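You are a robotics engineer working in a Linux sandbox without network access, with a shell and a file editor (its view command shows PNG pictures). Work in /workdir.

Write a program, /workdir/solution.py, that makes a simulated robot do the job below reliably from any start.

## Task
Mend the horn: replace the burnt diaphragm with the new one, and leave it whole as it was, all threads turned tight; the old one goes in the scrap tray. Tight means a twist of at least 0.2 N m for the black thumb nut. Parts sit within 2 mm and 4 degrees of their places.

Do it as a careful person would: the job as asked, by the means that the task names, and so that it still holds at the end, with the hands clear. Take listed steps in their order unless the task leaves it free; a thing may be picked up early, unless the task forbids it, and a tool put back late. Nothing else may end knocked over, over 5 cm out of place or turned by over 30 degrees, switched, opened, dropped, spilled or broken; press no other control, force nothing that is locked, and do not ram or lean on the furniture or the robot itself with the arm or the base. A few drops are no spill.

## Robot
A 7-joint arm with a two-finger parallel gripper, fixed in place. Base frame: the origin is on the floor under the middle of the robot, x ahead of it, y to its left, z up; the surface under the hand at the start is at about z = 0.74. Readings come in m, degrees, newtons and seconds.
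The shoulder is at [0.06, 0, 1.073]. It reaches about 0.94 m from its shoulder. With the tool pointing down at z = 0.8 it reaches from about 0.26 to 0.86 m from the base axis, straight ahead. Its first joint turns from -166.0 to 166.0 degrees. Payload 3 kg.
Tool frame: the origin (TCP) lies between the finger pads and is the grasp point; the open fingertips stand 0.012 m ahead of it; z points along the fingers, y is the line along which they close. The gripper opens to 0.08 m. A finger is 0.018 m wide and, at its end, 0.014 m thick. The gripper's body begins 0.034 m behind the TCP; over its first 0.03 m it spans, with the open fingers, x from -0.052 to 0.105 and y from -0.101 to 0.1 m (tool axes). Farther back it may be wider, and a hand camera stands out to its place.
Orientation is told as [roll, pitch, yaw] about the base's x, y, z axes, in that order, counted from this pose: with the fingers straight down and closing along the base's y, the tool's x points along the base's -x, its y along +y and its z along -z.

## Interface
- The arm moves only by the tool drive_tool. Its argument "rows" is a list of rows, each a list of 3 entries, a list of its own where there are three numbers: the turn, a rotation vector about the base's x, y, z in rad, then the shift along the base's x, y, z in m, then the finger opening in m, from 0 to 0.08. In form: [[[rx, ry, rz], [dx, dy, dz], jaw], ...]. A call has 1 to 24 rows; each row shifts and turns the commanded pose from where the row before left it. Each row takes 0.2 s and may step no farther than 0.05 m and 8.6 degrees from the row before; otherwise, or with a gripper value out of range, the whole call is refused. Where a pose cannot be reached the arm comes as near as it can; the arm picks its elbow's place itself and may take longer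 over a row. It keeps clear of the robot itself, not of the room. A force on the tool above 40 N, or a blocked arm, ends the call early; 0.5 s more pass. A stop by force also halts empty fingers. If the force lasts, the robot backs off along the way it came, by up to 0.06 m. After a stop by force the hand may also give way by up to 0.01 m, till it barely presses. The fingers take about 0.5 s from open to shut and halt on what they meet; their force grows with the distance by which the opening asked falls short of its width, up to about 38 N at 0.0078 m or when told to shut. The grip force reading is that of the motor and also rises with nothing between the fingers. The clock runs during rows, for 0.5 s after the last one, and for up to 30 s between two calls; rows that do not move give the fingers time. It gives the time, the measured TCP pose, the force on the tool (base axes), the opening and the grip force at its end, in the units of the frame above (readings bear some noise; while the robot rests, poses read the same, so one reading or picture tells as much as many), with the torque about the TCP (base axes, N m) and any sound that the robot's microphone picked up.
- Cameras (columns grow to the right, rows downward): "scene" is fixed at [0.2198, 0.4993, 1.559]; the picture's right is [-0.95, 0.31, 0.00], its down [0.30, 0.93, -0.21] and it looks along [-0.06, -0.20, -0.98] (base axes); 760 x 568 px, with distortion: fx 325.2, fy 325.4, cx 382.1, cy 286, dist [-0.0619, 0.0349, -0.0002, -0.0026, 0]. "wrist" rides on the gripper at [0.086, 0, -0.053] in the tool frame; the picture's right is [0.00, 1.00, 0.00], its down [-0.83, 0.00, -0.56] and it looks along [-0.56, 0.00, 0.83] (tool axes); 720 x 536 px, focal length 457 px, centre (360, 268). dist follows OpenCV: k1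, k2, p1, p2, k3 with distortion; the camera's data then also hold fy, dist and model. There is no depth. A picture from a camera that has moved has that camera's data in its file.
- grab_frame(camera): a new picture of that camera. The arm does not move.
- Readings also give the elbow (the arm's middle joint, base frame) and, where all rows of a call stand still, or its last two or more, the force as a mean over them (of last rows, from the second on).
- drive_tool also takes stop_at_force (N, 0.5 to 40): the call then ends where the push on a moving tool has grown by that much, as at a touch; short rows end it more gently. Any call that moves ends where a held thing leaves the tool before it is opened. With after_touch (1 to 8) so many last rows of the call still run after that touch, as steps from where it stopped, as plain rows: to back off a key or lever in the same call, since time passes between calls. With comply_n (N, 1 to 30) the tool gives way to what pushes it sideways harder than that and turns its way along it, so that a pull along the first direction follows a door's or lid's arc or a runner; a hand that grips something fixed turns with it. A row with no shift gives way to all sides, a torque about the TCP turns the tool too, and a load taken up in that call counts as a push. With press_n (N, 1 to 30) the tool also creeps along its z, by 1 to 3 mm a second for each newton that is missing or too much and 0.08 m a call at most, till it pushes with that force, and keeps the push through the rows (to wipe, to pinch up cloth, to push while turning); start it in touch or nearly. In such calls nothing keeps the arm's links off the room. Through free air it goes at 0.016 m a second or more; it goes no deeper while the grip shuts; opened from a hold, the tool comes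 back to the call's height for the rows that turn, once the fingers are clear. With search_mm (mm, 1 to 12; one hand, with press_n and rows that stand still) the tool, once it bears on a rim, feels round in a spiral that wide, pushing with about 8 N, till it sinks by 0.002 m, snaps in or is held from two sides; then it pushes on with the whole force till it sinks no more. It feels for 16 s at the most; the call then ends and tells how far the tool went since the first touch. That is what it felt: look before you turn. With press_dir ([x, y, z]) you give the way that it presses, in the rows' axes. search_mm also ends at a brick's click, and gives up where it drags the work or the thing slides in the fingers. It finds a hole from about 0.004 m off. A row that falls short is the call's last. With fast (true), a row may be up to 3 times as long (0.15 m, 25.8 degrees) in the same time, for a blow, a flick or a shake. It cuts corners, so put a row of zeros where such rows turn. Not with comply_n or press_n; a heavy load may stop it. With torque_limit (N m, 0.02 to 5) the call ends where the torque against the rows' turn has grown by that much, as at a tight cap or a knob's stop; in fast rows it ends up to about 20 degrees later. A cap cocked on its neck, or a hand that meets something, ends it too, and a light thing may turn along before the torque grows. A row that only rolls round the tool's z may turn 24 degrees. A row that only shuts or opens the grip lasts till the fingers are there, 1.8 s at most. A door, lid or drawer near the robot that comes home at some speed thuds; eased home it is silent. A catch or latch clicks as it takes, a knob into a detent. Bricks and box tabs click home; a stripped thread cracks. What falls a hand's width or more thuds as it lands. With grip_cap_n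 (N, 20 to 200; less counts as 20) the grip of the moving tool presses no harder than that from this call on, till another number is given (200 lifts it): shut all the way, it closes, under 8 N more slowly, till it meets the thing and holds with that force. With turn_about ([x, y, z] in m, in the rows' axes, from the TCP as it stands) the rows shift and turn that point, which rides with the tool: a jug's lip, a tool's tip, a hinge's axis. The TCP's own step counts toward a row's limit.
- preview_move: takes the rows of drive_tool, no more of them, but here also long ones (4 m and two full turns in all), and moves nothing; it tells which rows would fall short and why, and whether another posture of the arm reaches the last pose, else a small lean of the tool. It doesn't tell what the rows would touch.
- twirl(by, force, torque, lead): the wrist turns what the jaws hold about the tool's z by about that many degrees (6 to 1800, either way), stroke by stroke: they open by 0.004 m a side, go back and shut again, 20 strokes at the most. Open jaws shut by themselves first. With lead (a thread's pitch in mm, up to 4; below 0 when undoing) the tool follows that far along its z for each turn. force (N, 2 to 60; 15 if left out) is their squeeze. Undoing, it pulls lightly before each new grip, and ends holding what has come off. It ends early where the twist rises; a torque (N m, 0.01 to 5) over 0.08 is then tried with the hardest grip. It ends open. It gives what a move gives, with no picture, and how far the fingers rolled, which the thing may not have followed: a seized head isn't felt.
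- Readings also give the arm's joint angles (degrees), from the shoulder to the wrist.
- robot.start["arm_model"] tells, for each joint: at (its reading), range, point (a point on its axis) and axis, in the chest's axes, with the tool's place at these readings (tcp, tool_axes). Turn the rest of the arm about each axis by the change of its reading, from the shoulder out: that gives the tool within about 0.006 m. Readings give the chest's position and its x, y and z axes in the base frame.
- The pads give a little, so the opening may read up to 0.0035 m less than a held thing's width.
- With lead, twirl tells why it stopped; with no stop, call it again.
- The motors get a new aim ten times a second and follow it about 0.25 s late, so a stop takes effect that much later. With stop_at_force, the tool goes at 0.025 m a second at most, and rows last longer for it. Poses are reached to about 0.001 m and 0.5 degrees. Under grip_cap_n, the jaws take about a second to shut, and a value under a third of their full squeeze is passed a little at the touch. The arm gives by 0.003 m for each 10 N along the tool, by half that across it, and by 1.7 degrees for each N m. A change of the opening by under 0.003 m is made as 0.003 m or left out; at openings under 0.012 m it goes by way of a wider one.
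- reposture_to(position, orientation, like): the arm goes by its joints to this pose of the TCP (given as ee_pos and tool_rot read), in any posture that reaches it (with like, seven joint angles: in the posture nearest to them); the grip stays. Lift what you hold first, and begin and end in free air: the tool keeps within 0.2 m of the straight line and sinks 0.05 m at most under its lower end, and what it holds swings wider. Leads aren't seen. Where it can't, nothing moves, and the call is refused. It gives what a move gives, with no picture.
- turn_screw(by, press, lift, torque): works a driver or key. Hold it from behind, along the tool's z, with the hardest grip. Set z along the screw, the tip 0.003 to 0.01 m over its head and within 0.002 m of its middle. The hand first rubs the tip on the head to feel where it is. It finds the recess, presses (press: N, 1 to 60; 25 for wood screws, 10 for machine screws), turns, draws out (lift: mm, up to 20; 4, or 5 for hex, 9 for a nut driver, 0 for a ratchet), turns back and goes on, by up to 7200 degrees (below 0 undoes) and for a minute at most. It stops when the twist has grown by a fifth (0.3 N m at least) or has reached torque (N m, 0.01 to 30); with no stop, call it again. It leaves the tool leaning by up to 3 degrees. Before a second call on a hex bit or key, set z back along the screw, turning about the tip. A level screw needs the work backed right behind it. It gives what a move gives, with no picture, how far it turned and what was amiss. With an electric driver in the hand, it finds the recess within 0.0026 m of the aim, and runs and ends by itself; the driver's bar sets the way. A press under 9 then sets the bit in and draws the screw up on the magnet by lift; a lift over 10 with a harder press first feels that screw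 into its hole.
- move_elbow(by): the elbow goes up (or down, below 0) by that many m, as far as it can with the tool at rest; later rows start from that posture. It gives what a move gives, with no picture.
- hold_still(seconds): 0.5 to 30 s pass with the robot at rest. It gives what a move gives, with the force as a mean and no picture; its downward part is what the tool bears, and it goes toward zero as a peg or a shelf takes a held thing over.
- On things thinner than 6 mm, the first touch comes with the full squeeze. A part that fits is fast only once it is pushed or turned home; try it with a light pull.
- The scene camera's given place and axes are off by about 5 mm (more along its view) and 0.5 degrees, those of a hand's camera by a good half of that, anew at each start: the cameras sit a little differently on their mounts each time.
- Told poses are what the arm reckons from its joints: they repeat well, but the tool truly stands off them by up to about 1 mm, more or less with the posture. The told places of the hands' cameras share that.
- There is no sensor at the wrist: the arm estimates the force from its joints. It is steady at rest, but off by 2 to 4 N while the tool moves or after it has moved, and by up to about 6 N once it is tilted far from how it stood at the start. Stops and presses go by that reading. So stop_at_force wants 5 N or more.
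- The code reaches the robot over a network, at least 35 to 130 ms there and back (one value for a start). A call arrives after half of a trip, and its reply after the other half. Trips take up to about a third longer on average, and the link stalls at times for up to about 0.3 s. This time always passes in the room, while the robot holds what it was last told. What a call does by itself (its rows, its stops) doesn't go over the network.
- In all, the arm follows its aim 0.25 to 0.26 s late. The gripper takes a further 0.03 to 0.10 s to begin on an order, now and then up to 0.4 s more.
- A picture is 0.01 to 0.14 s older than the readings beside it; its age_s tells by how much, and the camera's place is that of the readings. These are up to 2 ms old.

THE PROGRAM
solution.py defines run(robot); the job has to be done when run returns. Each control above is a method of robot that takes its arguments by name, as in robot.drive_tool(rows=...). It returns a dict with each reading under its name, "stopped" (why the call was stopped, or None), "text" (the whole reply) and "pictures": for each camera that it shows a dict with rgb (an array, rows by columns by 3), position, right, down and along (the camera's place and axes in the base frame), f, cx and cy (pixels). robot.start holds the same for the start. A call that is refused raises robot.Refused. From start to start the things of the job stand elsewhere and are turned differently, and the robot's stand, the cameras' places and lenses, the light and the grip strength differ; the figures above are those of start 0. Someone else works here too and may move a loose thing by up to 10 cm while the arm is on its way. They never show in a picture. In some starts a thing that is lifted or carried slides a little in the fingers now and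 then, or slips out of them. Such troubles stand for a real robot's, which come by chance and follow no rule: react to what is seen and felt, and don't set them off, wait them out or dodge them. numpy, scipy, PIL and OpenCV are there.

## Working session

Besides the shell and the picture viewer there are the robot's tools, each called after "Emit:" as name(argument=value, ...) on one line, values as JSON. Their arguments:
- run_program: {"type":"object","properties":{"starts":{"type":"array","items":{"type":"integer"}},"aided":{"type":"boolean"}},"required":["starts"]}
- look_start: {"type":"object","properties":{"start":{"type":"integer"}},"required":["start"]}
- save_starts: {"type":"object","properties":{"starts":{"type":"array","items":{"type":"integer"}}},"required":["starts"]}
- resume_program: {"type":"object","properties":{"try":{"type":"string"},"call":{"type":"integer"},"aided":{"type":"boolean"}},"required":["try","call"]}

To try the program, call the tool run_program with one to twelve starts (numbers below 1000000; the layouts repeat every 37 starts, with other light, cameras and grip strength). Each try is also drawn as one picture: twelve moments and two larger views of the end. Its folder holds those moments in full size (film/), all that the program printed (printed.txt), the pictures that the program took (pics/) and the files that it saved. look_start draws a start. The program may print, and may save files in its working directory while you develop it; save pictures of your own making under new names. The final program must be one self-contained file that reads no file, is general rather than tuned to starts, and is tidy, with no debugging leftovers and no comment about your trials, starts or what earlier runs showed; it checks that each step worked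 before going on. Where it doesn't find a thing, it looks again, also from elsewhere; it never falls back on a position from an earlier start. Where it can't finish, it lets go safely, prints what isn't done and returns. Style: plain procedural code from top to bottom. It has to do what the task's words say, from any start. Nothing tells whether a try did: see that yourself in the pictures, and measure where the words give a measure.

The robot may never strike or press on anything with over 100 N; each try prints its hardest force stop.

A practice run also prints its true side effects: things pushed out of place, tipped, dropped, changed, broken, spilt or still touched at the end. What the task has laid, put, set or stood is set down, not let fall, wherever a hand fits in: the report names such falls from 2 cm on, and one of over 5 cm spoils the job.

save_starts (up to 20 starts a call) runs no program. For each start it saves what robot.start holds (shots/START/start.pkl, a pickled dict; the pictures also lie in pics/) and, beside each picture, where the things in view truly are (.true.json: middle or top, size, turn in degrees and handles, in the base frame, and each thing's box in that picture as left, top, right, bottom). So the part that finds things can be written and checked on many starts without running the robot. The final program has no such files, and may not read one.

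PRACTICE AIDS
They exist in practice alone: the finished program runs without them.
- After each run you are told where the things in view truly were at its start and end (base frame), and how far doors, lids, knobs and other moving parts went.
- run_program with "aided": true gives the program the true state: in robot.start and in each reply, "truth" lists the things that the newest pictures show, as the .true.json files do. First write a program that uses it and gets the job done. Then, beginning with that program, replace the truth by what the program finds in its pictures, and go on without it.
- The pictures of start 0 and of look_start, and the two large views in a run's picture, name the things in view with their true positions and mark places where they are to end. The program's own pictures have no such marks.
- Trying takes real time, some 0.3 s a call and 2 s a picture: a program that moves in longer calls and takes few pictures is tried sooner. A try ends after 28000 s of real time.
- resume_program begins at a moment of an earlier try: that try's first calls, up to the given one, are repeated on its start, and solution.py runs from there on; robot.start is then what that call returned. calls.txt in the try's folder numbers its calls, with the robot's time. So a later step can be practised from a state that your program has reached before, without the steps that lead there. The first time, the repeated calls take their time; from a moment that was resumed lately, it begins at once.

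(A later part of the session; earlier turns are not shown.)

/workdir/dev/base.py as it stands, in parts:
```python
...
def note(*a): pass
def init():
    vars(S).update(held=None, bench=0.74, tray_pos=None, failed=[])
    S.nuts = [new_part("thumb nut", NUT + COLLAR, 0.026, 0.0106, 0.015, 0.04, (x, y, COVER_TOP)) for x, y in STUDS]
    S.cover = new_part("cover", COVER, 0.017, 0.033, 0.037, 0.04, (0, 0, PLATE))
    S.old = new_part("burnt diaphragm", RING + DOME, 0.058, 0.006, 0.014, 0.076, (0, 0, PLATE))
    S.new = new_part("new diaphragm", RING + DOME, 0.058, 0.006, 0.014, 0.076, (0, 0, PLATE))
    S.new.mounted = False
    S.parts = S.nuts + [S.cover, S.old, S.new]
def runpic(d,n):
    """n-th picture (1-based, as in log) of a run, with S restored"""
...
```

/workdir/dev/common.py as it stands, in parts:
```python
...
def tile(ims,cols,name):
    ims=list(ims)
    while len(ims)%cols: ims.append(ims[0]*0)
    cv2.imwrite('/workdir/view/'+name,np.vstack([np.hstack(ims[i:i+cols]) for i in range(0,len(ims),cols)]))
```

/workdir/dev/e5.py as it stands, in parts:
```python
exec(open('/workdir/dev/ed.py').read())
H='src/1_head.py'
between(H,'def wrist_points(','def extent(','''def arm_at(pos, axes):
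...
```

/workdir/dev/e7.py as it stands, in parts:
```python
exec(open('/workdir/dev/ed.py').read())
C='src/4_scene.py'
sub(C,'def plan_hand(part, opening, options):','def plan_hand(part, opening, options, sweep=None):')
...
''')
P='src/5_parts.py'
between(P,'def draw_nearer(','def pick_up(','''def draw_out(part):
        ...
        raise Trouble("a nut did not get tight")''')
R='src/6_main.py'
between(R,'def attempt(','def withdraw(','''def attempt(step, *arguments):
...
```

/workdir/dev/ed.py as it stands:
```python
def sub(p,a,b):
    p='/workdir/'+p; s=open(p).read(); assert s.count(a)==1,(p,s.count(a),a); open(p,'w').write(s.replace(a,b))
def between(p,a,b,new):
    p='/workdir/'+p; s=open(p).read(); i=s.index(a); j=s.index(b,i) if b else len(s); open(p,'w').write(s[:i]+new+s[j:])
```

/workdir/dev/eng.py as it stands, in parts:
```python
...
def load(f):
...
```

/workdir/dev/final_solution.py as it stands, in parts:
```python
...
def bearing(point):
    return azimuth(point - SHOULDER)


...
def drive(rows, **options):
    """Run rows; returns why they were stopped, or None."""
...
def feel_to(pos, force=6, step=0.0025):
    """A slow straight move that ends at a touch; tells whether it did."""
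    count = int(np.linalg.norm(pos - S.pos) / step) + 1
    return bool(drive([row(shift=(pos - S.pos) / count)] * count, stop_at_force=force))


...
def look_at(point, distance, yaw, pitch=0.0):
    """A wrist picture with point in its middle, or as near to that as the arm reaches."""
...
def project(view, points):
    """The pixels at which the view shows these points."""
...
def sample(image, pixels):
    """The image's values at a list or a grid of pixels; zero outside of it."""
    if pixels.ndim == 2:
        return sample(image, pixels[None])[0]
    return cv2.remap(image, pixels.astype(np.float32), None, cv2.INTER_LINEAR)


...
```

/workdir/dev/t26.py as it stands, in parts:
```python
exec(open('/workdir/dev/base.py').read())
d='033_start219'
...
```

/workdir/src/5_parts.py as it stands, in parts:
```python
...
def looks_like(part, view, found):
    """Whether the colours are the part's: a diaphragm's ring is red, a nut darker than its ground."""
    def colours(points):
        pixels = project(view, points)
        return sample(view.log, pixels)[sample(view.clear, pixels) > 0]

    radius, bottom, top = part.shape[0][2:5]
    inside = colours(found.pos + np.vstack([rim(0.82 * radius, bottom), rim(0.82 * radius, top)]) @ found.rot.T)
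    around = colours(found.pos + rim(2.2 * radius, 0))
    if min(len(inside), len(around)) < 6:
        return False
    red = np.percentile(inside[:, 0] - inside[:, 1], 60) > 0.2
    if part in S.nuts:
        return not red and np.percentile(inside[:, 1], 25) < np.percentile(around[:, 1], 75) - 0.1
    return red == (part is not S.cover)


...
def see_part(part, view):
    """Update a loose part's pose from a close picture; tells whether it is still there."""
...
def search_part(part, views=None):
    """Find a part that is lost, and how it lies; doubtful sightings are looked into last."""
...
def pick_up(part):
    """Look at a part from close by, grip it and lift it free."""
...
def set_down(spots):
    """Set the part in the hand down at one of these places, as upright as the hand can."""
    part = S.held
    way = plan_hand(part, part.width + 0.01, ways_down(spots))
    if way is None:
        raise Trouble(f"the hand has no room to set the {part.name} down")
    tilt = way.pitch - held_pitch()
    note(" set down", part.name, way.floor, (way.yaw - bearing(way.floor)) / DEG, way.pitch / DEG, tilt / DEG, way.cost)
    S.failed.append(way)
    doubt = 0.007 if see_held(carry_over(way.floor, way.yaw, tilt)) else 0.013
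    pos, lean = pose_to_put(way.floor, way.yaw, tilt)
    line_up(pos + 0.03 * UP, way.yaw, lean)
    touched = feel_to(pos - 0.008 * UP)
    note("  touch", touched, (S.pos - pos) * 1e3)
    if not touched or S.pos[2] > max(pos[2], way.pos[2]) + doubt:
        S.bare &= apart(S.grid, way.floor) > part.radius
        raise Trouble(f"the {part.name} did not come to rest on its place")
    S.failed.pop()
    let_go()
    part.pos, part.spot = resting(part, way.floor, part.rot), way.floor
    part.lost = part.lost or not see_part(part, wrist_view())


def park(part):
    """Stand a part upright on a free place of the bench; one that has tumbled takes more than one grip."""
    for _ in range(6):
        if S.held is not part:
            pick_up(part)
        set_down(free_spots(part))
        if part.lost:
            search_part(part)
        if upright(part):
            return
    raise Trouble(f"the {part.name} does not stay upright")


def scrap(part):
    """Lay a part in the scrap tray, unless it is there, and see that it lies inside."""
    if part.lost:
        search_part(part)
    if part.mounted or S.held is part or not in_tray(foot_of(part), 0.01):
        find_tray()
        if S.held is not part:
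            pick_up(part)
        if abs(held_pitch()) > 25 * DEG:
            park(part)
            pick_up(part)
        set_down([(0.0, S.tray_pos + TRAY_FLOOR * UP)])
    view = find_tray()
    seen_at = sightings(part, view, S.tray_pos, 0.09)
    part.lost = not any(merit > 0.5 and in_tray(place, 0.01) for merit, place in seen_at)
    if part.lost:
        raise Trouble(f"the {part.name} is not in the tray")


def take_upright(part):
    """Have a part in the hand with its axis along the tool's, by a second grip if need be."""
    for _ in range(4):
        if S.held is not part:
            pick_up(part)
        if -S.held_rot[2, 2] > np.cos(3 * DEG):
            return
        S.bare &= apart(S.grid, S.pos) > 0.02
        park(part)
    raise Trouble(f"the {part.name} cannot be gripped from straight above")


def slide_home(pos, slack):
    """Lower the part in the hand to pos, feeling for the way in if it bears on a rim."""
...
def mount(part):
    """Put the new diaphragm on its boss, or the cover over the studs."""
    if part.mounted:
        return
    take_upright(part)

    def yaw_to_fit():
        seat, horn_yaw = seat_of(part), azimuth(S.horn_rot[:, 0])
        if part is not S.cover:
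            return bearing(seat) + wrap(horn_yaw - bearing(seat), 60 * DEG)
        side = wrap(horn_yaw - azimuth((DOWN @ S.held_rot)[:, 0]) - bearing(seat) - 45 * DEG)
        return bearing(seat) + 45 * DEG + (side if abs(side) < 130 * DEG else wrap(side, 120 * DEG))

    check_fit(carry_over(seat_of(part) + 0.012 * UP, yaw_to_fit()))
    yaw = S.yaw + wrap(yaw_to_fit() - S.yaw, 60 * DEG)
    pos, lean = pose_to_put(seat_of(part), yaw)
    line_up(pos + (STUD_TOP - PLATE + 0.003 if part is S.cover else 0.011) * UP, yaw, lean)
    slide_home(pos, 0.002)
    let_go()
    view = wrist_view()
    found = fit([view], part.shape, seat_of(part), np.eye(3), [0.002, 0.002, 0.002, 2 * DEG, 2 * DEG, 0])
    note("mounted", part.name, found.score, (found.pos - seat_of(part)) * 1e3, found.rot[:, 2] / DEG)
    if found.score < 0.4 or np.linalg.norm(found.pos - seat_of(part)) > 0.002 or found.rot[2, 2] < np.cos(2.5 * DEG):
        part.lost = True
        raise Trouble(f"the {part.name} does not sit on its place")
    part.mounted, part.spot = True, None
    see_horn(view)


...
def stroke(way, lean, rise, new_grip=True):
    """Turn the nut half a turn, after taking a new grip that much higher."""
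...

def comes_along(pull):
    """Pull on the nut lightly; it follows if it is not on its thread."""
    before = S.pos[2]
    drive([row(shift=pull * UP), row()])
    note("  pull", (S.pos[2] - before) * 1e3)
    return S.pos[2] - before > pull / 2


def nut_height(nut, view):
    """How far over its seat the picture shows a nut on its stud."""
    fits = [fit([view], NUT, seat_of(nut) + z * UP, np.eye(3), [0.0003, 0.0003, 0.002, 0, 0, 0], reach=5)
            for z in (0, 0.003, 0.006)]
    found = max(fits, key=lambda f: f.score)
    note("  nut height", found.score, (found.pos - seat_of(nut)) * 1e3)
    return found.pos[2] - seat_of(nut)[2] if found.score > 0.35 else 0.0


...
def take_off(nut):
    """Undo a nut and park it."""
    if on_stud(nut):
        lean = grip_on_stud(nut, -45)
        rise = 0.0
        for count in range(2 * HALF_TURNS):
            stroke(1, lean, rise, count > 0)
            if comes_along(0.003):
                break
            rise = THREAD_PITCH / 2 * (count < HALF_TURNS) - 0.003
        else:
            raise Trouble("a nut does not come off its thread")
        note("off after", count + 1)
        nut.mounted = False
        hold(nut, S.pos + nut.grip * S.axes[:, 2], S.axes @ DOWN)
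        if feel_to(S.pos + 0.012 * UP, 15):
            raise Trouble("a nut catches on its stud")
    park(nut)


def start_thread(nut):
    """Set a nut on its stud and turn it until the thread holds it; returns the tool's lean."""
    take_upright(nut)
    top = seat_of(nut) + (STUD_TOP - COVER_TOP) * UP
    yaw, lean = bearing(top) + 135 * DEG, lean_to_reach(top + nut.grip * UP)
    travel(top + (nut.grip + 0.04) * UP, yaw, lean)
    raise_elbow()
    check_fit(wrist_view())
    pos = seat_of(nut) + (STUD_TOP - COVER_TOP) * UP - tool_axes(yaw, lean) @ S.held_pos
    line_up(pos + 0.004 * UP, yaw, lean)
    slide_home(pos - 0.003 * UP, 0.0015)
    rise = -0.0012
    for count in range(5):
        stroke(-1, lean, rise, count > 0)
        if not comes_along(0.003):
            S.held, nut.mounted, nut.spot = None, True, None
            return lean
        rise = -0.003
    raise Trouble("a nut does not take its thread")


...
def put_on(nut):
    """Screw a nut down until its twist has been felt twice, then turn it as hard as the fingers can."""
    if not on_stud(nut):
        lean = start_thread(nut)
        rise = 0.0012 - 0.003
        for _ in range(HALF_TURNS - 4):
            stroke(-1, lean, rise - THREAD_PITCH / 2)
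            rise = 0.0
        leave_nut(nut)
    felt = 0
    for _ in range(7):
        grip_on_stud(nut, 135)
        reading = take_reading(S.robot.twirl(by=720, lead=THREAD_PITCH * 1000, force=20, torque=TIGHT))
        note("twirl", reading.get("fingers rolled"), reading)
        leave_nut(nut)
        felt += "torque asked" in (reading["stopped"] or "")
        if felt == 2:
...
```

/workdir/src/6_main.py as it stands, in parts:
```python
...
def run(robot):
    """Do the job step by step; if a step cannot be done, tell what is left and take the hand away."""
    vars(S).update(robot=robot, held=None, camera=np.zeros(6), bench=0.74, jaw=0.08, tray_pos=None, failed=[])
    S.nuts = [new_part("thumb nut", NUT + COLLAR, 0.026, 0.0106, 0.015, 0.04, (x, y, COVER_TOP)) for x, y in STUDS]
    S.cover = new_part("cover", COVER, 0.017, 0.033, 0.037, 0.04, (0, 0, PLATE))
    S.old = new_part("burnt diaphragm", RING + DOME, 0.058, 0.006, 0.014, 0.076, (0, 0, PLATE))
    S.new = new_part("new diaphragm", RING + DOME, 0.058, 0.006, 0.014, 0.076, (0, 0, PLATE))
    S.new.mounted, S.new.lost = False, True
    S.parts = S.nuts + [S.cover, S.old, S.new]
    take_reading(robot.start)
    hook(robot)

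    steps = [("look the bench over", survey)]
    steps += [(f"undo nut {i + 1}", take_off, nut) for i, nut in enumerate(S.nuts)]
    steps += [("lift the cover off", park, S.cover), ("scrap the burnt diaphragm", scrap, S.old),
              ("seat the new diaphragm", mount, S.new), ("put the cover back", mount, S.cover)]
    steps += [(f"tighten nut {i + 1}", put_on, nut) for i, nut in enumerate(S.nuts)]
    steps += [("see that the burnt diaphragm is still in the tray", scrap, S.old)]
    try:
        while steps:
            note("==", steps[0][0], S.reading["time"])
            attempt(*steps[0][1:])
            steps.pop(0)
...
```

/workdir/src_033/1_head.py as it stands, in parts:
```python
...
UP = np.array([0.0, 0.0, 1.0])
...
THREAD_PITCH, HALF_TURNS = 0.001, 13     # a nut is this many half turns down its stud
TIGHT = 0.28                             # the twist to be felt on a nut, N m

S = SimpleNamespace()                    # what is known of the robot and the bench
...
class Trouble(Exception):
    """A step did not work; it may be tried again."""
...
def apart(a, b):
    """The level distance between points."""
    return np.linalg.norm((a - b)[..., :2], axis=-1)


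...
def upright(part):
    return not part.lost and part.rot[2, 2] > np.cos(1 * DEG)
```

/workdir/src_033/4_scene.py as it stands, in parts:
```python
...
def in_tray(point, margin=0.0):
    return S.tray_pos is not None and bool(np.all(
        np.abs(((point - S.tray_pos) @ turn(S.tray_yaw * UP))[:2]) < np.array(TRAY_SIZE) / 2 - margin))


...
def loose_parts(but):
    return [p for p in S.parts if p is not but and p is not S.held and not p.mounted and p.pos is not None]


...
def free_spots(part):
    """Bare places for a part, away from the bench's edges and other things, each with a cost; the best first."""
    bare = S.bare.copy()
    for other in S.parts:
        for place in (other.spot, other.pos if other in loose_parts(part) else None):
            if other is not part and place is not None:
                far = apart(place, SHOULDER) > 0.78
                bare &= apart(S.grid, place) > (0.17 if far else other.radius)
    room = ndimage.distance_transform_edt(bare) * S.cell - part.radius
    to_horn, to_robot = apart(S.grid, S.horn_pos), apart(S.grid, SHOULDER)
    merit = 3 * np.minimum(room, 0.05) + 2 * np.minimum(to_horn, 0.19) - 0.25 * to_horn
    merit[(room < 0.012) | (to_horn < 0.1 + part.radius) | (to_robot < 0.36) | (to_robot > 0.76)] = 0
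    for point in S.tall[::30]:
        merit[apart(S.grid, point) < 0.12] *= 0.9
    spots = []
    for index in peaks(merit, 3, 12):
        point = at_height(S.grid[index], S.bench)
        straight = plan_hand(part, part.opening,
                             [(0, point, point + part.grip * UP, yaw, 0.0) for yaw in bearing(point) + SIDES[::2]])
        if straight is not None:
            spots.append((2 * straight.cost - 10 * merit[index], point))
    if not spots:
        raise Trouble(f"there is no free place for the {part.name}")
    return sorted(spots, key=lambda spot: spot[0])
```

```bash
cd /workdir; cp -r src src_036; python3 - <<'E'
import sys; sys.path.insert(0,'dev')
from ed import sub,between
P='src/5_parts.py'
between(P,'def comes_along(pull):','def nut_height','''def comes_along():
    """Pull on the nut, farther each time, until it follows or its thread clearly holds it back."""
    before, pulled = S.pos[2], 0.0
    for pull in (0.003, 0.0015, 0.0015, 0.0015, 0.0015):
        drive([row(shift=pull * UP), row()])
        pulled += pull
        note("  pull", (S.pos[2] - before) * 1e3)
        if S.pos[2] > before + 0.002:
            return True
        if S.reading["contact_force"][2] < -6:
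            break
    drive([row(shift=-pulled * UP)])
    return False


''')
sub(P,'''        rise = 0.0
        for count in range(2 * HALF_TURNS):
            stroke(1, lean, rise, count > 0)
            if comes_along(0.003):
                break
            rise = THREAD_PITCH / 2 * (count < HALF_TURNS) - 0.003
''','''        for count in range(2 * HALF_TURNS):
            stroke(1, lean, THREAD_PITCH / 2 * (0 < count <= HALF_TURNS), count > 0)
            if comes_along():
                break
''')
sub(P,'''    slide_home(pos - 0.003 * UP, 0.0015)
    rise = -0.0012
    for count in range(5):
        stroke(-1, lean, rise, count > 0)
        if not comes_along(0.003):
            S.held, nut.mounted, nut.spot = None, True, None
            return lean
        rise = -0.003
''','''    for count in range(5):
        slide_home(pos - 0.003 * UP, 0.0015)
        stroke(-1, lean, -THREAD_PUSH, count > 0)
        if not comes_along():
            S.held, nut.mounted = None, True
            return lean
''')
sub(P,'''        rise = 0.0012 - 0.003
        for _ in range(HALF_TURNS - 4):
            stroke(-1, lean, rise - THREAD_PITCH / 2)
            rise = 0.0
''','''        for count in range(HALF_TURNS - 4):
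            stroke(-1, lean, THREAD_PUSH * (count == 0) - THREAD_PITCH / 2)
''')
sub('src/1_head.py','''TIGHT = 0.28 ''','''THREAD_PUSH = 0.0012                     # how far a nut is pressed down to start its thread
TIGHT = 0.28 ''')
sub(P,'''    part.mounted, part.spot = True, None
''','''    part.mounted = True
''')
sub(P,'''    touched = feel_to(pos - 0.008 * UP)
''','''    touched = feel_to(pos - 0.014 * UP)
''')
sub(P,'''        S.bare &= apart(S.grid, way.floor) > part.radius
''','''        S.spoilt.append(way.floor)
        for other in loose_parts(part):
            other.lost |= apart(other.pos, way.floor) < 0.1 + part.radius + other.radius
''')
sub(P,'''        S.bare &= apart(S.grid, S.pos) > 0.02
''','''        S.spoilt.append(S.pos)
''')
between(P,'def park(part):','def scrap','''def parked(part):
    """Whether a part stands upright on the bench and out of the way; one that is lost is looked for first."""
    if part.lost:
        search_part(part)
    if part.mounted or S.held is part or not upright(part) or part.pos[2] > S.bench + 0.003 or in_tray(part.pos):
        return False
    return part is S.cover or apart(part.pos, S.cover.spot) > S.cover.radius + part.radius + 0.012


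def park(part):
    """Stand a part upright on a free place of the bench; one that has tumbled takes more than one grip."""
    for _ in range(6):
        if parked(part):
            return
        if S.held is not part:
            pick_up(part)
        set_down(free_spots(part))
    raise Trouble(f"the {part.name} does not stay upright")


def lift_cover():
    """Stand the cover on the bench; if something was in its way, put it back and clear its place first."""
    if S.held is S.cover:
        mount(S.cover)
    for part in sorted(S.nuts + [S.new], key=lambda part: part is not S.held) + [S.cover]:
        park(part)


''')
sub('src/6_main.py','("lift the cover off", park, S.cover)','("lift the cover off", lift_cover)')
sub('src/6_main.py','''    vars(S).update(robot=robot, held=None, camera=np.zeros(6), bench=0.74, jaw=0.08, tray_pos=None, failed=[])
''','''    vars(S).update(robot=robot, held=None, camera=np.zeros(6), bench=0.74, jaw=0.08, tray_pos=None,
                   failed=[], spoilt=[])     # ways of the hand and places on the bench that did not work
''')
sub('src/4_scene.py','''    merit[(room < 0.012) | (to_horn < 0.1 + part.radius) | (to_robot < 0.36) | (to_robot > 0.76)] = 0
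''','''    merit[(room < 0.012 - 0.4 * part.radius) | (to_horn < 0.1 + part.radius)] = 0
    merit[(to_robot < 0.36) | (to_robot > 0.76)] = 0
    merit[room < 0.012] *= 0.1
    for place in S.spoilt:
        merit[apart(S.grid, place) < 2 * part.radius + 0.012] *= 0.01
''')
E
sed -i 's/failed=\[\])/failed=[], spoilt=[])/' dev/base.py
cat > dev/t29.py <<'E'
exec(open('/workdir/dev/base.py').read())
import re
for f in sorted(glob.glob('/workdir/runs/03[1237]*/log.txt')):
    m=re.search(r'== lift the cover off.*\n state call (\d+)',open(f).read())
    if not m: continue
    st=pickle.load(open(f.replace('log.txt','state_%s.pkl'%m.group(1)),'rb')); init(); vars(S).update(st['S'])
    for p,q in zip(S.parts,st['parts']): vars(p).update({k:v for k,v in q.items() if k in ('pos','rot','spot','mounted','lost')})
    sp=free_spots(S.cover); a=sp[0]; S.spoilt=[a[1]]; b=free_spots(S.cover)[0]
    print(f[14:26],'first %.1f'%a[0],'reserved off %.3f'%apart(a[1],S.cover.spot),'second %.2f at %.2f'%(b[0],apart(a[1],b[1])),[bool(parked(p)) for p in S.nuts+[S.new]])
E
python3 dev/t29.py
```

```text
031_start204 first -4.8 reserved off 0.000 second -4.38 at 0.54 [True, True, True, True]
031_start205 first -4.8 reserved off 0.000 second -3.57 at 0.28 [True, True, True, True]
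031_start206 first -4.8 reserved off 0.000 second -4.04 at 0.55 [True, True, True, True]
031_start207 first -4.8 reserved off 0.000 second -3.81 at 0.26 [True, True, True, True]
031_start208 first -4.8 reserved off 0.000 second -3.41 at 0.21 [True, True, True, True]
031_start209 first -4.8 reserved off 0.000 second -3.69 at 0.23 [True, True, True, True]
031_start210 first -4.8 reserved off 0.000 second -3.47 at 0.20 [True, True, True, True]
031_start211 first -4.3 reserved off 0.000 second -3.45 at 0.28 [True, True, True, True]
032_start206 first -4.8 reserved off 0.020 second -4.04 at 0.55 [True, True, True, True]
032_start212 first -4.4 reserved off 0.000 second -3.83 at 0.25 [True, True, True, True]
032_start213 first -4.8 reserved off 0.000 second -4.04 at 0.24 [True, True, True, True]
032_start214 first -4.8 reserved off 0.000 second -3.36 at 0.19 [True, True, True, True]
032_start215 first -4.7 reserved off 0.000 second -4.13 at 0.56 [True, True, True, True]
032_start216 first -4.6 reserved off 0.008 second -4.29 at 0.22 [True, True, True, True]
032_start217 first -4.2 reserved off 0.000 second -0.32 at 0.61 [True, True, True, True]
032_start218 first -4.8 reserved off 0.004 second -3.27 at 0.56 [True, True, True, True]
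033_start219 first -4.4 reserved off 0.000 second -3.67 at 0.12 [True, True, True, True]
033_start220 first -4.8 reserved off 0.000 second -4.30 at 0.13 [True, True, True, True]
033_start221 first -4.8 reserved off 0.000 second -3.70 at 0.21 [True, True, True, True]
033_start222 first -4.1 reserved off 0.000 second -0.31 at 0.34 [True, True, True, True]
033_start223 first -4.6 reserved off 0.000 second -3.78 at 0.21 [True, True, True, True]
033_start224 first -4.8 reserved off 0.000 second -4.26 at 0.53 [True, True, True, True]
037_start227 first -4.5 reserved off 0.000 second -3.85 at 0.32 [True, True, True, True]
037_start229 first -4.5 reserved off 0.000 second -3.72 at 0.13 [True, True, True, True]
037_start230 first -4.8 reserved off 0.000 second -3.44 at 0.28 [True, True, True, True]
037_start234 first -4.8 reserved off 0.000 second -0.31 at 0.20 [True, True, True, True]
```

```bash
cd /workdir; python3 - <<'E'
import sys; sys.path.insert(0,'dev')
from ed import sub,between
P='src/5_parts.py'
sub(P,'''        for other in loose_parts(part):
            other.lost |= apart(other.pos, way.floor) < 0.1 + part.radius + other.radius
''','')
between(P,'def parked(part):','def scrap','''def parked(part):
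    """Whether a part stands upright on the bench and out of the way; one that is lost is looked for first."""
    if part.lost:
        search_part(part)
    if part.mounted or S.held is part or not upright(part) or part.pos[2] > S.bench + 0.003 or in_tray(part.pos):
        return False
    return part is S.cover or apart(part.pos, S.cover.spot) > S.cover.radius + part.radius + 0.005


def park(part):
    """Stand a part upright on a free place of the bench; one that has tumbled takes more than one grip."""
    if parked(part):
        return
    for _ in range(6):
        if S.held is not part:
            pick_up(part)
        set_down(free_spots(part))
        if part.lost:
            search_part(part)
        if upright(part):
            return
    raise Trouble(f"the {part.name} does not stay upright")


def lift_cover():
    """Stand the cover on the bench; if something was in its way, put it back and clear its place first."""
    if S.held is S.cover:
        mount(S.cover)
        for part in loose_parts(S.cover):
            part.lost = not see_part(part, look_at(part.pos, 0.3, bearing(part.pos)))
    for part in sorted(S.nuts + [S.new], key=lambda part: part is not S.held) + [S.cover]:
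        park(part)


''')
E
cat > dev/t30.py <<'E'
exec(open('/workdir/dev/base.py').read())
R={'diaphragm':[],'burnt diaphragm':[]}; crops={k:[] for k in R}
for f in sorted(glob.glob('/workdir/runs/0[23]*/pics.pkl')):
    d=f.split('/')[-2]; PP=pickle.load(open(f,'rb')); used=0
    if 'rot' not in PP[0] or not PP[-1]['truth']: continue
    for n,P in enumerate(PP,1):
        T=[t for t in P['truth'] if t['name'] in R]
        if not T or P['horn'][0] is None or n<9 or (n%3 and all(t['tilt']<20 for t in T)) or used>22: continue
        try: v=runpic(d,n)
        except Exception as e: break
        used+=1
        for t in T:
            c=np.array(t['centre']); 
            if 10<t['tilt']<170: continue
            pts=c+np.vstack([rim(r,0.002,12) for r in (0.004,0.009,0.014)]); px=project(v,pts); rp=project(v,c+rim(0.024,0.003))
            if sample(v.clear,px).min()==0 or sample(v.clear,rp).mean()<0.8: continue
            a,b=sample(v.log,px),sample(v.log,rp)
            if np.percentile(b[:,0]-b[:,1],30)<0.2: continue
            val=np.percentile(a[:,1],80)-np.median(b[:,0]); R[t['name']].append((val,t['tilt']))
            u=project(v,c).astype(int); s=int(np.ptp(rp,axis=0).max()*0.7); im=v.rgb[max(u[1]-s,0):u[1]+s,max(u[0]-s,0):u[0]+s,::-1]
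            im=cv2.resize(im,(100,100)).copy(); cv2.putText(im,'%.2f'%val,(0,12),0,.4,(0,255,255)); crops[t['name']].append((val,t['tilt'],im))
ims=[]
for k,A in R.items():
    A=np.array(A)
    for up in (1,0):
        B=A[(A[:,1]<90)==up,0]; print(k,'up' if up else 'down',len(B),np.percentile(B,[0,1,5,50,95,99,100]) if len(B) else '')
        C=sorted([c for c in crops[k] if (c[1]<90)==up],key=lambda c:c[0]); C=[c[2] for c in (C[:6]+C[-6:])][:12]; ims+=C+[np.zeros((100,100,3),'u1')]*(12-len(C))
tile(ims,12,'a.png')
E
time python3 dev/t30.py
```

```text
diaphragm up 270 [-0.721  -0.2991 -0.1858  0.0393  0.6362  0.6902  0.7062]
diaphragm down 15 [-0.6798 -0.6775 -0.6681 -0.4274  0.1497  0.2462  0.2703]
burnt diaphragm up 166 [-1.0754 -1.0157 -0.9668 -0.8523 -0.5687 -0.3625 -0.2195]
burnt diaphragm down 9 [-1.0596 -1.0563 -1.043  -0.9945 -0.4657 -0.2382 -0.1814]
real	0m27.568s
user	0m23.919s
sys	0m1.403s
```

View /workdir/view/a.png

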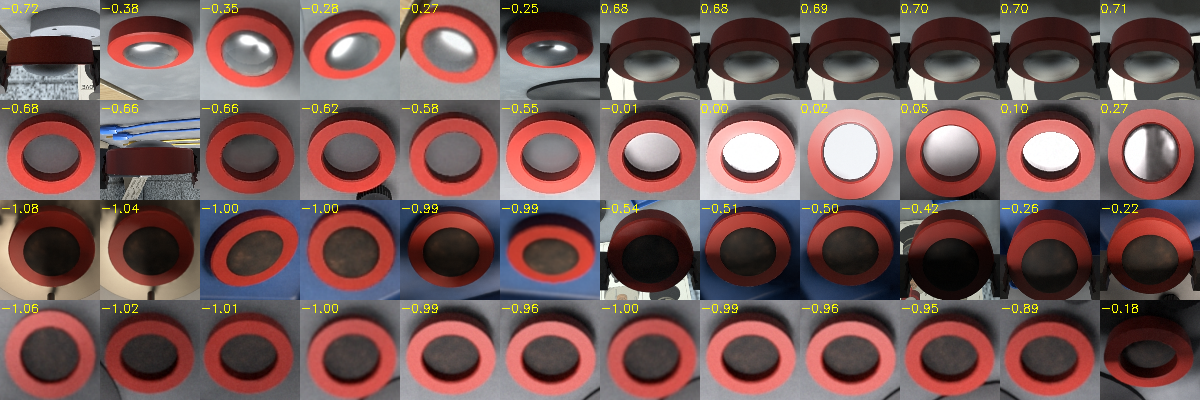

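```bash
cd /workdir; ls; wc -l src/*.py; cat src/build.sh; cat src/final.py
```

```text
__pycache__
body.py
dev
lib0.py
mont.py
ortho.py
pics
runs
shots
solution.py
src
src_017
src_027
src_033
src_036
start0
tab.py
tab.txt
tab2.py
view
  164 src/1_head.py
  132 src/2_motion.py
  254 src/3_vision.py
  296 src/4_scene.py
  634 src/5_parts.py
   95 src/6_main.py
   42 src/dbg.py
    4 src/final.py
   23 src/survey_test.py
 1644 total
cd /workdir/src; cat 1_head.py dbg.py 2_motion.py 3_vision.py 4_scene.py 5_parts.py 6_main.py > ../solution.py; python3 -m py_compile ../solution.py
import re
s=''.join(open('/workdir/src/'+f).read().rstrip('\n')+'\n\n\n' for f in '1_head.py 2_motion.py 3_vision.py 4_scene.py 5_parts.py 6_main.py'.split()).rstrip('\n')+'\n'
s=''.join(l for l in s.splitlines(True) if not re.match(r'\s*(note|hook)\(',l))
open('/workdir/dev/final_solution.py','w').write(s)
```

```bash
cd /workdir; cat src/1_head.py src/2_motion.py
```

```text
"""Mend the horn driver.

Undo the three thumb nuts, lift the cover, put the burnt diaphragm in the scrap tray, seat the new
one, put the cover back and turn the nuts tight. Parts are found by fitting their outlines to
pictures. Lengths are in m, angles in rad.
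"""
from itertools import chain
from types import SimpleNamespace

import cv2
import numpy as np
from scipy import ndimage
from scipy.spatial.transform import Rotation

# ---------------------------------------------------------------- the robot and the parts

DEG = np.pi / 180
UP = np.array([0.0, 0.0, 1.0])
DOWN = np.diag([-1.0, 1.0, -1.0])       # tool axes with the fingers straight down
SHOULDER = np.array([0.06, 0.0, 1.073])
UPPER_ARM, FOREARM = 0.3265, 0.3925
CAMERA = np.array([0.086, 0.0, -0.054])  # wrist camera and its line of sight, tool frame
SIGHT = np.array([-0.5633, 0.0, 0.8263])
HAND_CORNERS = np.array([(-0.052, 0, -0.046), (0.105, 0, -0.056)])  # they bound how far it can pitch
WRIST_RADIUS = 0.052
FINGERTIP = 0.012
NO_LEAN = np.zeros(3)
SIDES = np.arange(-80, 181, 10) * DEG     # the hand's yaws, counted from the arm's bearing
PITCHES = np.arange(-44, 61, 2) * DEG
TRAVEL = 0.185                           # the TCP's height over the bench that clears the horn

# A shape is a list of upright cylinders (x, y, radius, bottom, top, edges that show), measured
# from the middle of the part's underside. Edges: b bottom rim, t top rim, s sides.
STUDS = [(0.046 * np.cos(a), 0.046 * np.sin(a)) for a in np.array([0, 120, 240]) * DEG]
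PLATE, COVER_TOP, STUD_TOP, PEG_TOP = 0.092, 0.114, 0.123, 0.136
BODY = [(0, 0, 0.088, 0, 0.0047, "t"), (0, 0, 0.057, 0.05, 0.086, "")]
PLATE_RIM = [(0, 0, 0.0555, 0.086, PLATE, "t")]
BOSS = [(0, 0, 0.0184, PLATE, 0.0981, "bts")]
NUT = [(0, 0, 0.01277, 0.0052, 0.016, "bts"), (0, 0, 0.0028, 0.016, 0.016, "t")]
COLLAR = [(0, 0, 0.009, 0, 0.0052, "bs"), (0, 0, 0.004, 0, 0, "b")]
RING = [(0, 0, 0.029, 0, 0.0113, "bts"), (0, 0, 0.019, 0.012, 0.012, "t")]
DOME = [(0, 0, 0.006, 0.012, 0.018, ""), (0, 0, 0.019, 0, 0, "b")]
COVER = [(0, 0, 0.0558, 0, 0.0214, "bts"), (0, 0, 0.0084, 0.022, 0.0429, "bts")]
HOLES = [(x, y, 0.0037, 0.022, 0.022, "t") for x, y in STUDS]
TRAY_SIZE, TRAY_RIM, TRAY_FLOOR = (0.13, 0.11), 0.025, 0.004
THREAD_PITCH, HALF_TURNS = 0.001, 13     # a nut is this many half turns down its stud
THREAD_PUSH = 0.0012                     # how far a nut is pressed down to start its thread
TIGHT = 0.28                             # the twist to be felt on a nut, N m

S = SimpleNamespace()                    # what is known of the robot and the bench


class Part(SimpleNamespace):
    """A loose part; two parts are never the same, however alike."""
    __eq__ = object.__eq__


class Trouble(Exception):
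    """A step did not work; it may be tried again."""


class Misfit(Trouble):
    """The part in the hand or the horn is not as it was taken to be."""


def new_part(name, shape, width, waist, grip, opening, seat):
    """A loose part. It is this wide at its waist, where the fingers hold it; grip is the TCP's
    height over its underside then, and seat its place on the horn."""
    return Part(name=name, shape=shape, radius=shape[0][2], width=width, waist=waist, grip=grip, opening=opening,
                seat=np.array(seat), pos=None, rot=np.eye(3), spot=None, mounted=True, lost=False)


# ---------------------------------------------------------------- geometry

def turn(vector):
    return Rotation.from_rotvec(vector).as_matrix()


def swing(a, b):
    """The shortest rotation vector that takes the unit vector a to b."""
    axis = np.cross(a, b)
    size = np.linalg.norm(axis)
    return axis * np.arctan2(size, a @ b) / size if size > 1e-9 else np.zeros(3)


def wrap(angle, period=2 * np.pi):
    return (angle + period / 2) % period - period / 2


def heading(angle):
    return np.array([np.cos(angle), np.sin(angle), 0.0])


def azimuth(vector):
    return np.arctan2(vector[1], vector[0])


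def bearing(point):
    return azimuth(point - SHOULDER)


def apart(a, b):
    """The level distance between points."""
    return np.linalg.norm((a - b)[..., :2], axis=-1)


def at_height(point, z):
    return np.array([point[0], point[1], z])


def tool_axes(yaw, lean):
    """The tool, turned about the upright by yaw and then leant by a level rotation vector."""
    return turn(lean) @ turn(yaw * UP) @ DOWN


def pitched(yaw, pitch):
    """The lean about the line along which the fingers close."""
    return pitch * heading(yaw + 90 * DEG)


def finger_depth(pitch):
    """How far the fingers' lowest corner lies under the TCP."""
    return FINGERTIP * np.cos(pitch) + 0.009 * abs(np.sin(pitch))


def arm_at(pos, axes):
    """The arm for this pose of the tool, with its elbow up: how much farther it could stretch, how far
    its wrist bends down, the roll of its last joint, and points inside its wrist and forearm."""
    back = middle = pos - 0.207 * axes[:, 2]
    for _ in range(3):
        line = middle - SHOULDER
        length, left = np.linalg.norm(line), heading(azimuth(line) + 90 * DEG)
        dip = np.arccos(min((FOREARM ** 2 + length ** 2 - UPPER_ARM ** 2) / (2 * FOREARM * length), 1)) + 12 * DEG
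        forearm = (np.cos(dip) * line + np.sin(dip) * np.cross(left, line)) / length
        across = np.cross(forearm, axes[:, 2])
        axle = across / np.copysign(np.linalg.norm(across), across @ left)
        middle = back + 0.088 * np.cross(axle, axes[:, 2])
    return SimpleNamespace(
        spare=UPPER_ARM + FOREARM - np.linalg.norm(middle - SHOULDER), bend=np.arcsin(across @ left),
        roll=np.arctan2(axle @ axes[:, 0], axle @ axes[:, 1]),
        points=middle + np.array([(0, 0), (0.04, 0), (0.075, 0), (0.075, -0.05), (0.07, -0.1)]) @ [axle, forearm])


def extent(part, rot):
    """The heights of a turned part's lowest and highest points over the middle of its underside."""
    rise, spread = rot[2, 2], np.hypot(*rot[:2, 2])
    heights = [z * rise + r * spread for _, _, radius, *ends, _ in part.shape for z in ends for r in (-radius, radius)]
    return min(heights), max(heights)


def resting(part, point, rot):
    """Where a turned part is when it lies at this point of a level surface."""
    return at_height(point - part.waist * rot[:, 2], point[2] - extent(part, rot)[0])


def foot_of(part):
    """The point under a part's waist, as low as the part's lowest point."""
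    return at_height(part.pos + part.waist * part.rot[:, 2], part.pos[2] + extent(part, part.rot)[0])


def upright(part):
    return not part.lost and part.rot[2, 2] > np.cos(1 * DEG)


# ---------------------------------------------------------------- moving

def take_reading(reading):
    """Keep the tool's measured pose, and check that the part in the hand is still there."""
    S.reading = reading
    S.pos, S.width = np.array(reading["ee_pos"]), reading["gripper_width"]
    S.axes = Rotation.from_euler("xyz", reading["tool_rot"], degrees=True).as_matrix() @ DOWN
    S.lean = swing(-UP, S.axes[:, 2])
    rough_yaw = bearing(S.pos) - reading["joint angles"][6] * DEG
    S.yaw = rough_yaw + wrap(azimuth(-turn(-S.lean) @ S.axes[:, 0]) - rough_yaw)
    if S.held is not None and S.width < 0.4 * S.held.width:
        part, S.held = S.held, None
        part.pos, part.rot, part.lost = at_height(S.pos, S.bench), S.axes @ S.held_rot, True
        raise Trouble(f"the {part.name} slipped out of the fingers")
    return reading


def row(rotation=(0, 0, 0), shift=(0, 0, 0), jaw=None):
    return [[float(v) for v in rotation], [float(v) for v in shift], float(S.jaw if jaw is None else jaw)]


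def drive(rows, **options):
    """Run rows; returns why they were stopped, or None."""
    for first in range(0, len(rows), 24):
        batch = rows[first:first + 24]
        reading = S.robot.drive_tool(rows=batch, **options)
        note("   drive", len(batch), options, reading)
        S.jaw = batch[-1][2]
        take_reading(reading)
        if reading["stopped"]:
            return reading["stopped"]
    return None


def path_to(pos, yaw, lean, step):
    """Rows from the present pose to another; they swing round the robot, not across it."""
    start, end = S.pos - SHOULDER, pos - SHOULDER
    sweep = wrap(azimuth(end) - azimuth(start))
    radii = np.hypot(*start[:2]), np.hypot(*end[:2])
    length = np.linalg.norm([sweep * max(radii), radii[1] - radii[0], end[2] - start[2]])
    angle = np.hypot(yaw - S.yaw, np.linalg.norm(lean - S.lean))
    count = int(max(length / step, angle / (7.5 * DEG))) + 1
    poses = [(np.interp(t, (0, 1), radii) * heading(azimuth(start) + t * sweep)
              + t * (end[2] - start[2]) * UP,
              tool_axes(S.yaw + t * (yaw - S.yaw), S.lean + t * (lean - S.lean)))
             for t in np.linspace(0, 1, count + 1)]
    return [row(Rotation.from_matrix(b[1] @ a[1].T).as_rotvec(), b[0] - a[0]) for a, b in zip(poses, poses[1:])]


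def move(pos, yaw=None, lean=None, jaw=None):
    """A move through free air."""
    yaw, lean = S.yaw if yaw is None else yaw, S.lean if lean is None else lean
    S.jaw = S.jaw if jaw is None else jaw
    step = 0.04 if S.held is None else 0.03
    for _ in range(int(abs(yaw - S.yaw) / (100 * DEG))):
        rows = path_to(pos, yaw, lean, step)
        drive(rows[:int(len(rows) * 80 * DEG / max(abs(yaw - S.yaw), 80 * DEG))] + [row()])
        raise_elbow()
    stopped = drive(path_to(pos, yaw, lean, step) + [row()])
    if np.linalg.norm(S.pos - pos) > 0.006:
        raise Trouble(f"the arm fell short: {stopped}")


def line_up(pos, yaw, lean):
    """A move that is corrected until the measured pose agrees."""
    move(pos, yaw, lean)
    for _ in range(4):
        if apart(S.pos, pos) < 0.0004 and np.hypot(yaw - S.yaw, np.linalg.norm(lean - S.lean)) < 0.5 * DEG:
            break
        move(S.pos + 0.6 * (pos - S.pos), S.yaw + 0.6 * (yaw - S.yaw), S.lean + 0.6 * (lean - S.lean))


def feel_to(pos, force=6, step=0.0025):
    """A slow straight move that ends at a touch; tells whether it did."""
    count = int(np.linalg.norm(pos - S.pos) / step) + 1
    return bool(drive([row(shift=(pos - S.pos) / count)] * count, stop_at_force=force))


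def lower_to(pos):
    """Go down where nothing should be in the way."""
    if feel_to(pos, 9, 0.004) and S.pos[2] > pos[2] + 0.002:
        raise Trouble("the hand met something on its way down")


def set_jaw(opening):
    drive([row(jaw=opening)] * 2)


def raise_elbow():
    """Turning the wrist lets the elbow drift sideways; bring it back up."""
    if abs(S.reading["joint angles"][2]) > 25:
        take_reading(S.robot.move_elbow(by=0.3))
        note("   elbow", S.reading)


def lean_to_reach(pos):
    """The least outward lean with which the tool reaches pos."""
    for angle in np.arange(0, 40, 0.25) * DEG:
        lean = pitched(bearing(pos), -angle)
        if arm_at(pos, tool_axes(0, lean)).spare > 0.008:
            break
    return lean


def travel(pos, yaw, lean=NO_LEAN, jaw=None):
    """Go to a pose by way of a height that clears the horn."""
    if apart(S.pos, pos) > 0.02 or abs(yaw - S.yaw) > 20 * DEG:
        level = S.bench + TRAVEL
        if S.pos[2] < level - 0.005:
            move(at_height(S.pos, level))
        if pos[2] < level - 0.005:
            move(at_height(pos, level), yaw, lean, jaw)
    if pos[2] < S.bench + 0.12 < S.pos[2]:
        move(at_height(pos, S.bench + 0.13), yaw, lean, jaw)
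        raise_elbow()
        lower_to(pos)
    else:
        move(pos, yaw, lean, jaw)


def look_at(point, distance, yaw, pitch=0.0):
    """A wrist picture with point in its middle, or as near to that as the arm reaches."""
    lean = pitched(yaw, pitch)
    axes = tool_axes(yaw, lean)
    pos = point - axes @ (CAMERA + distance * SIGHT)
    while arm_at(pos, axes).spare < 0.015 and apart(pos, SHOULDER) > 0.33:
        pos = pos - 0.005 * heading(bearing(pos))
    pos = pos + max(0.33 - apart(pos, SHOULDER), 0) * heading(bearing(pos))
    travel(pos, yaw, lean)
    return wrist_view()
```

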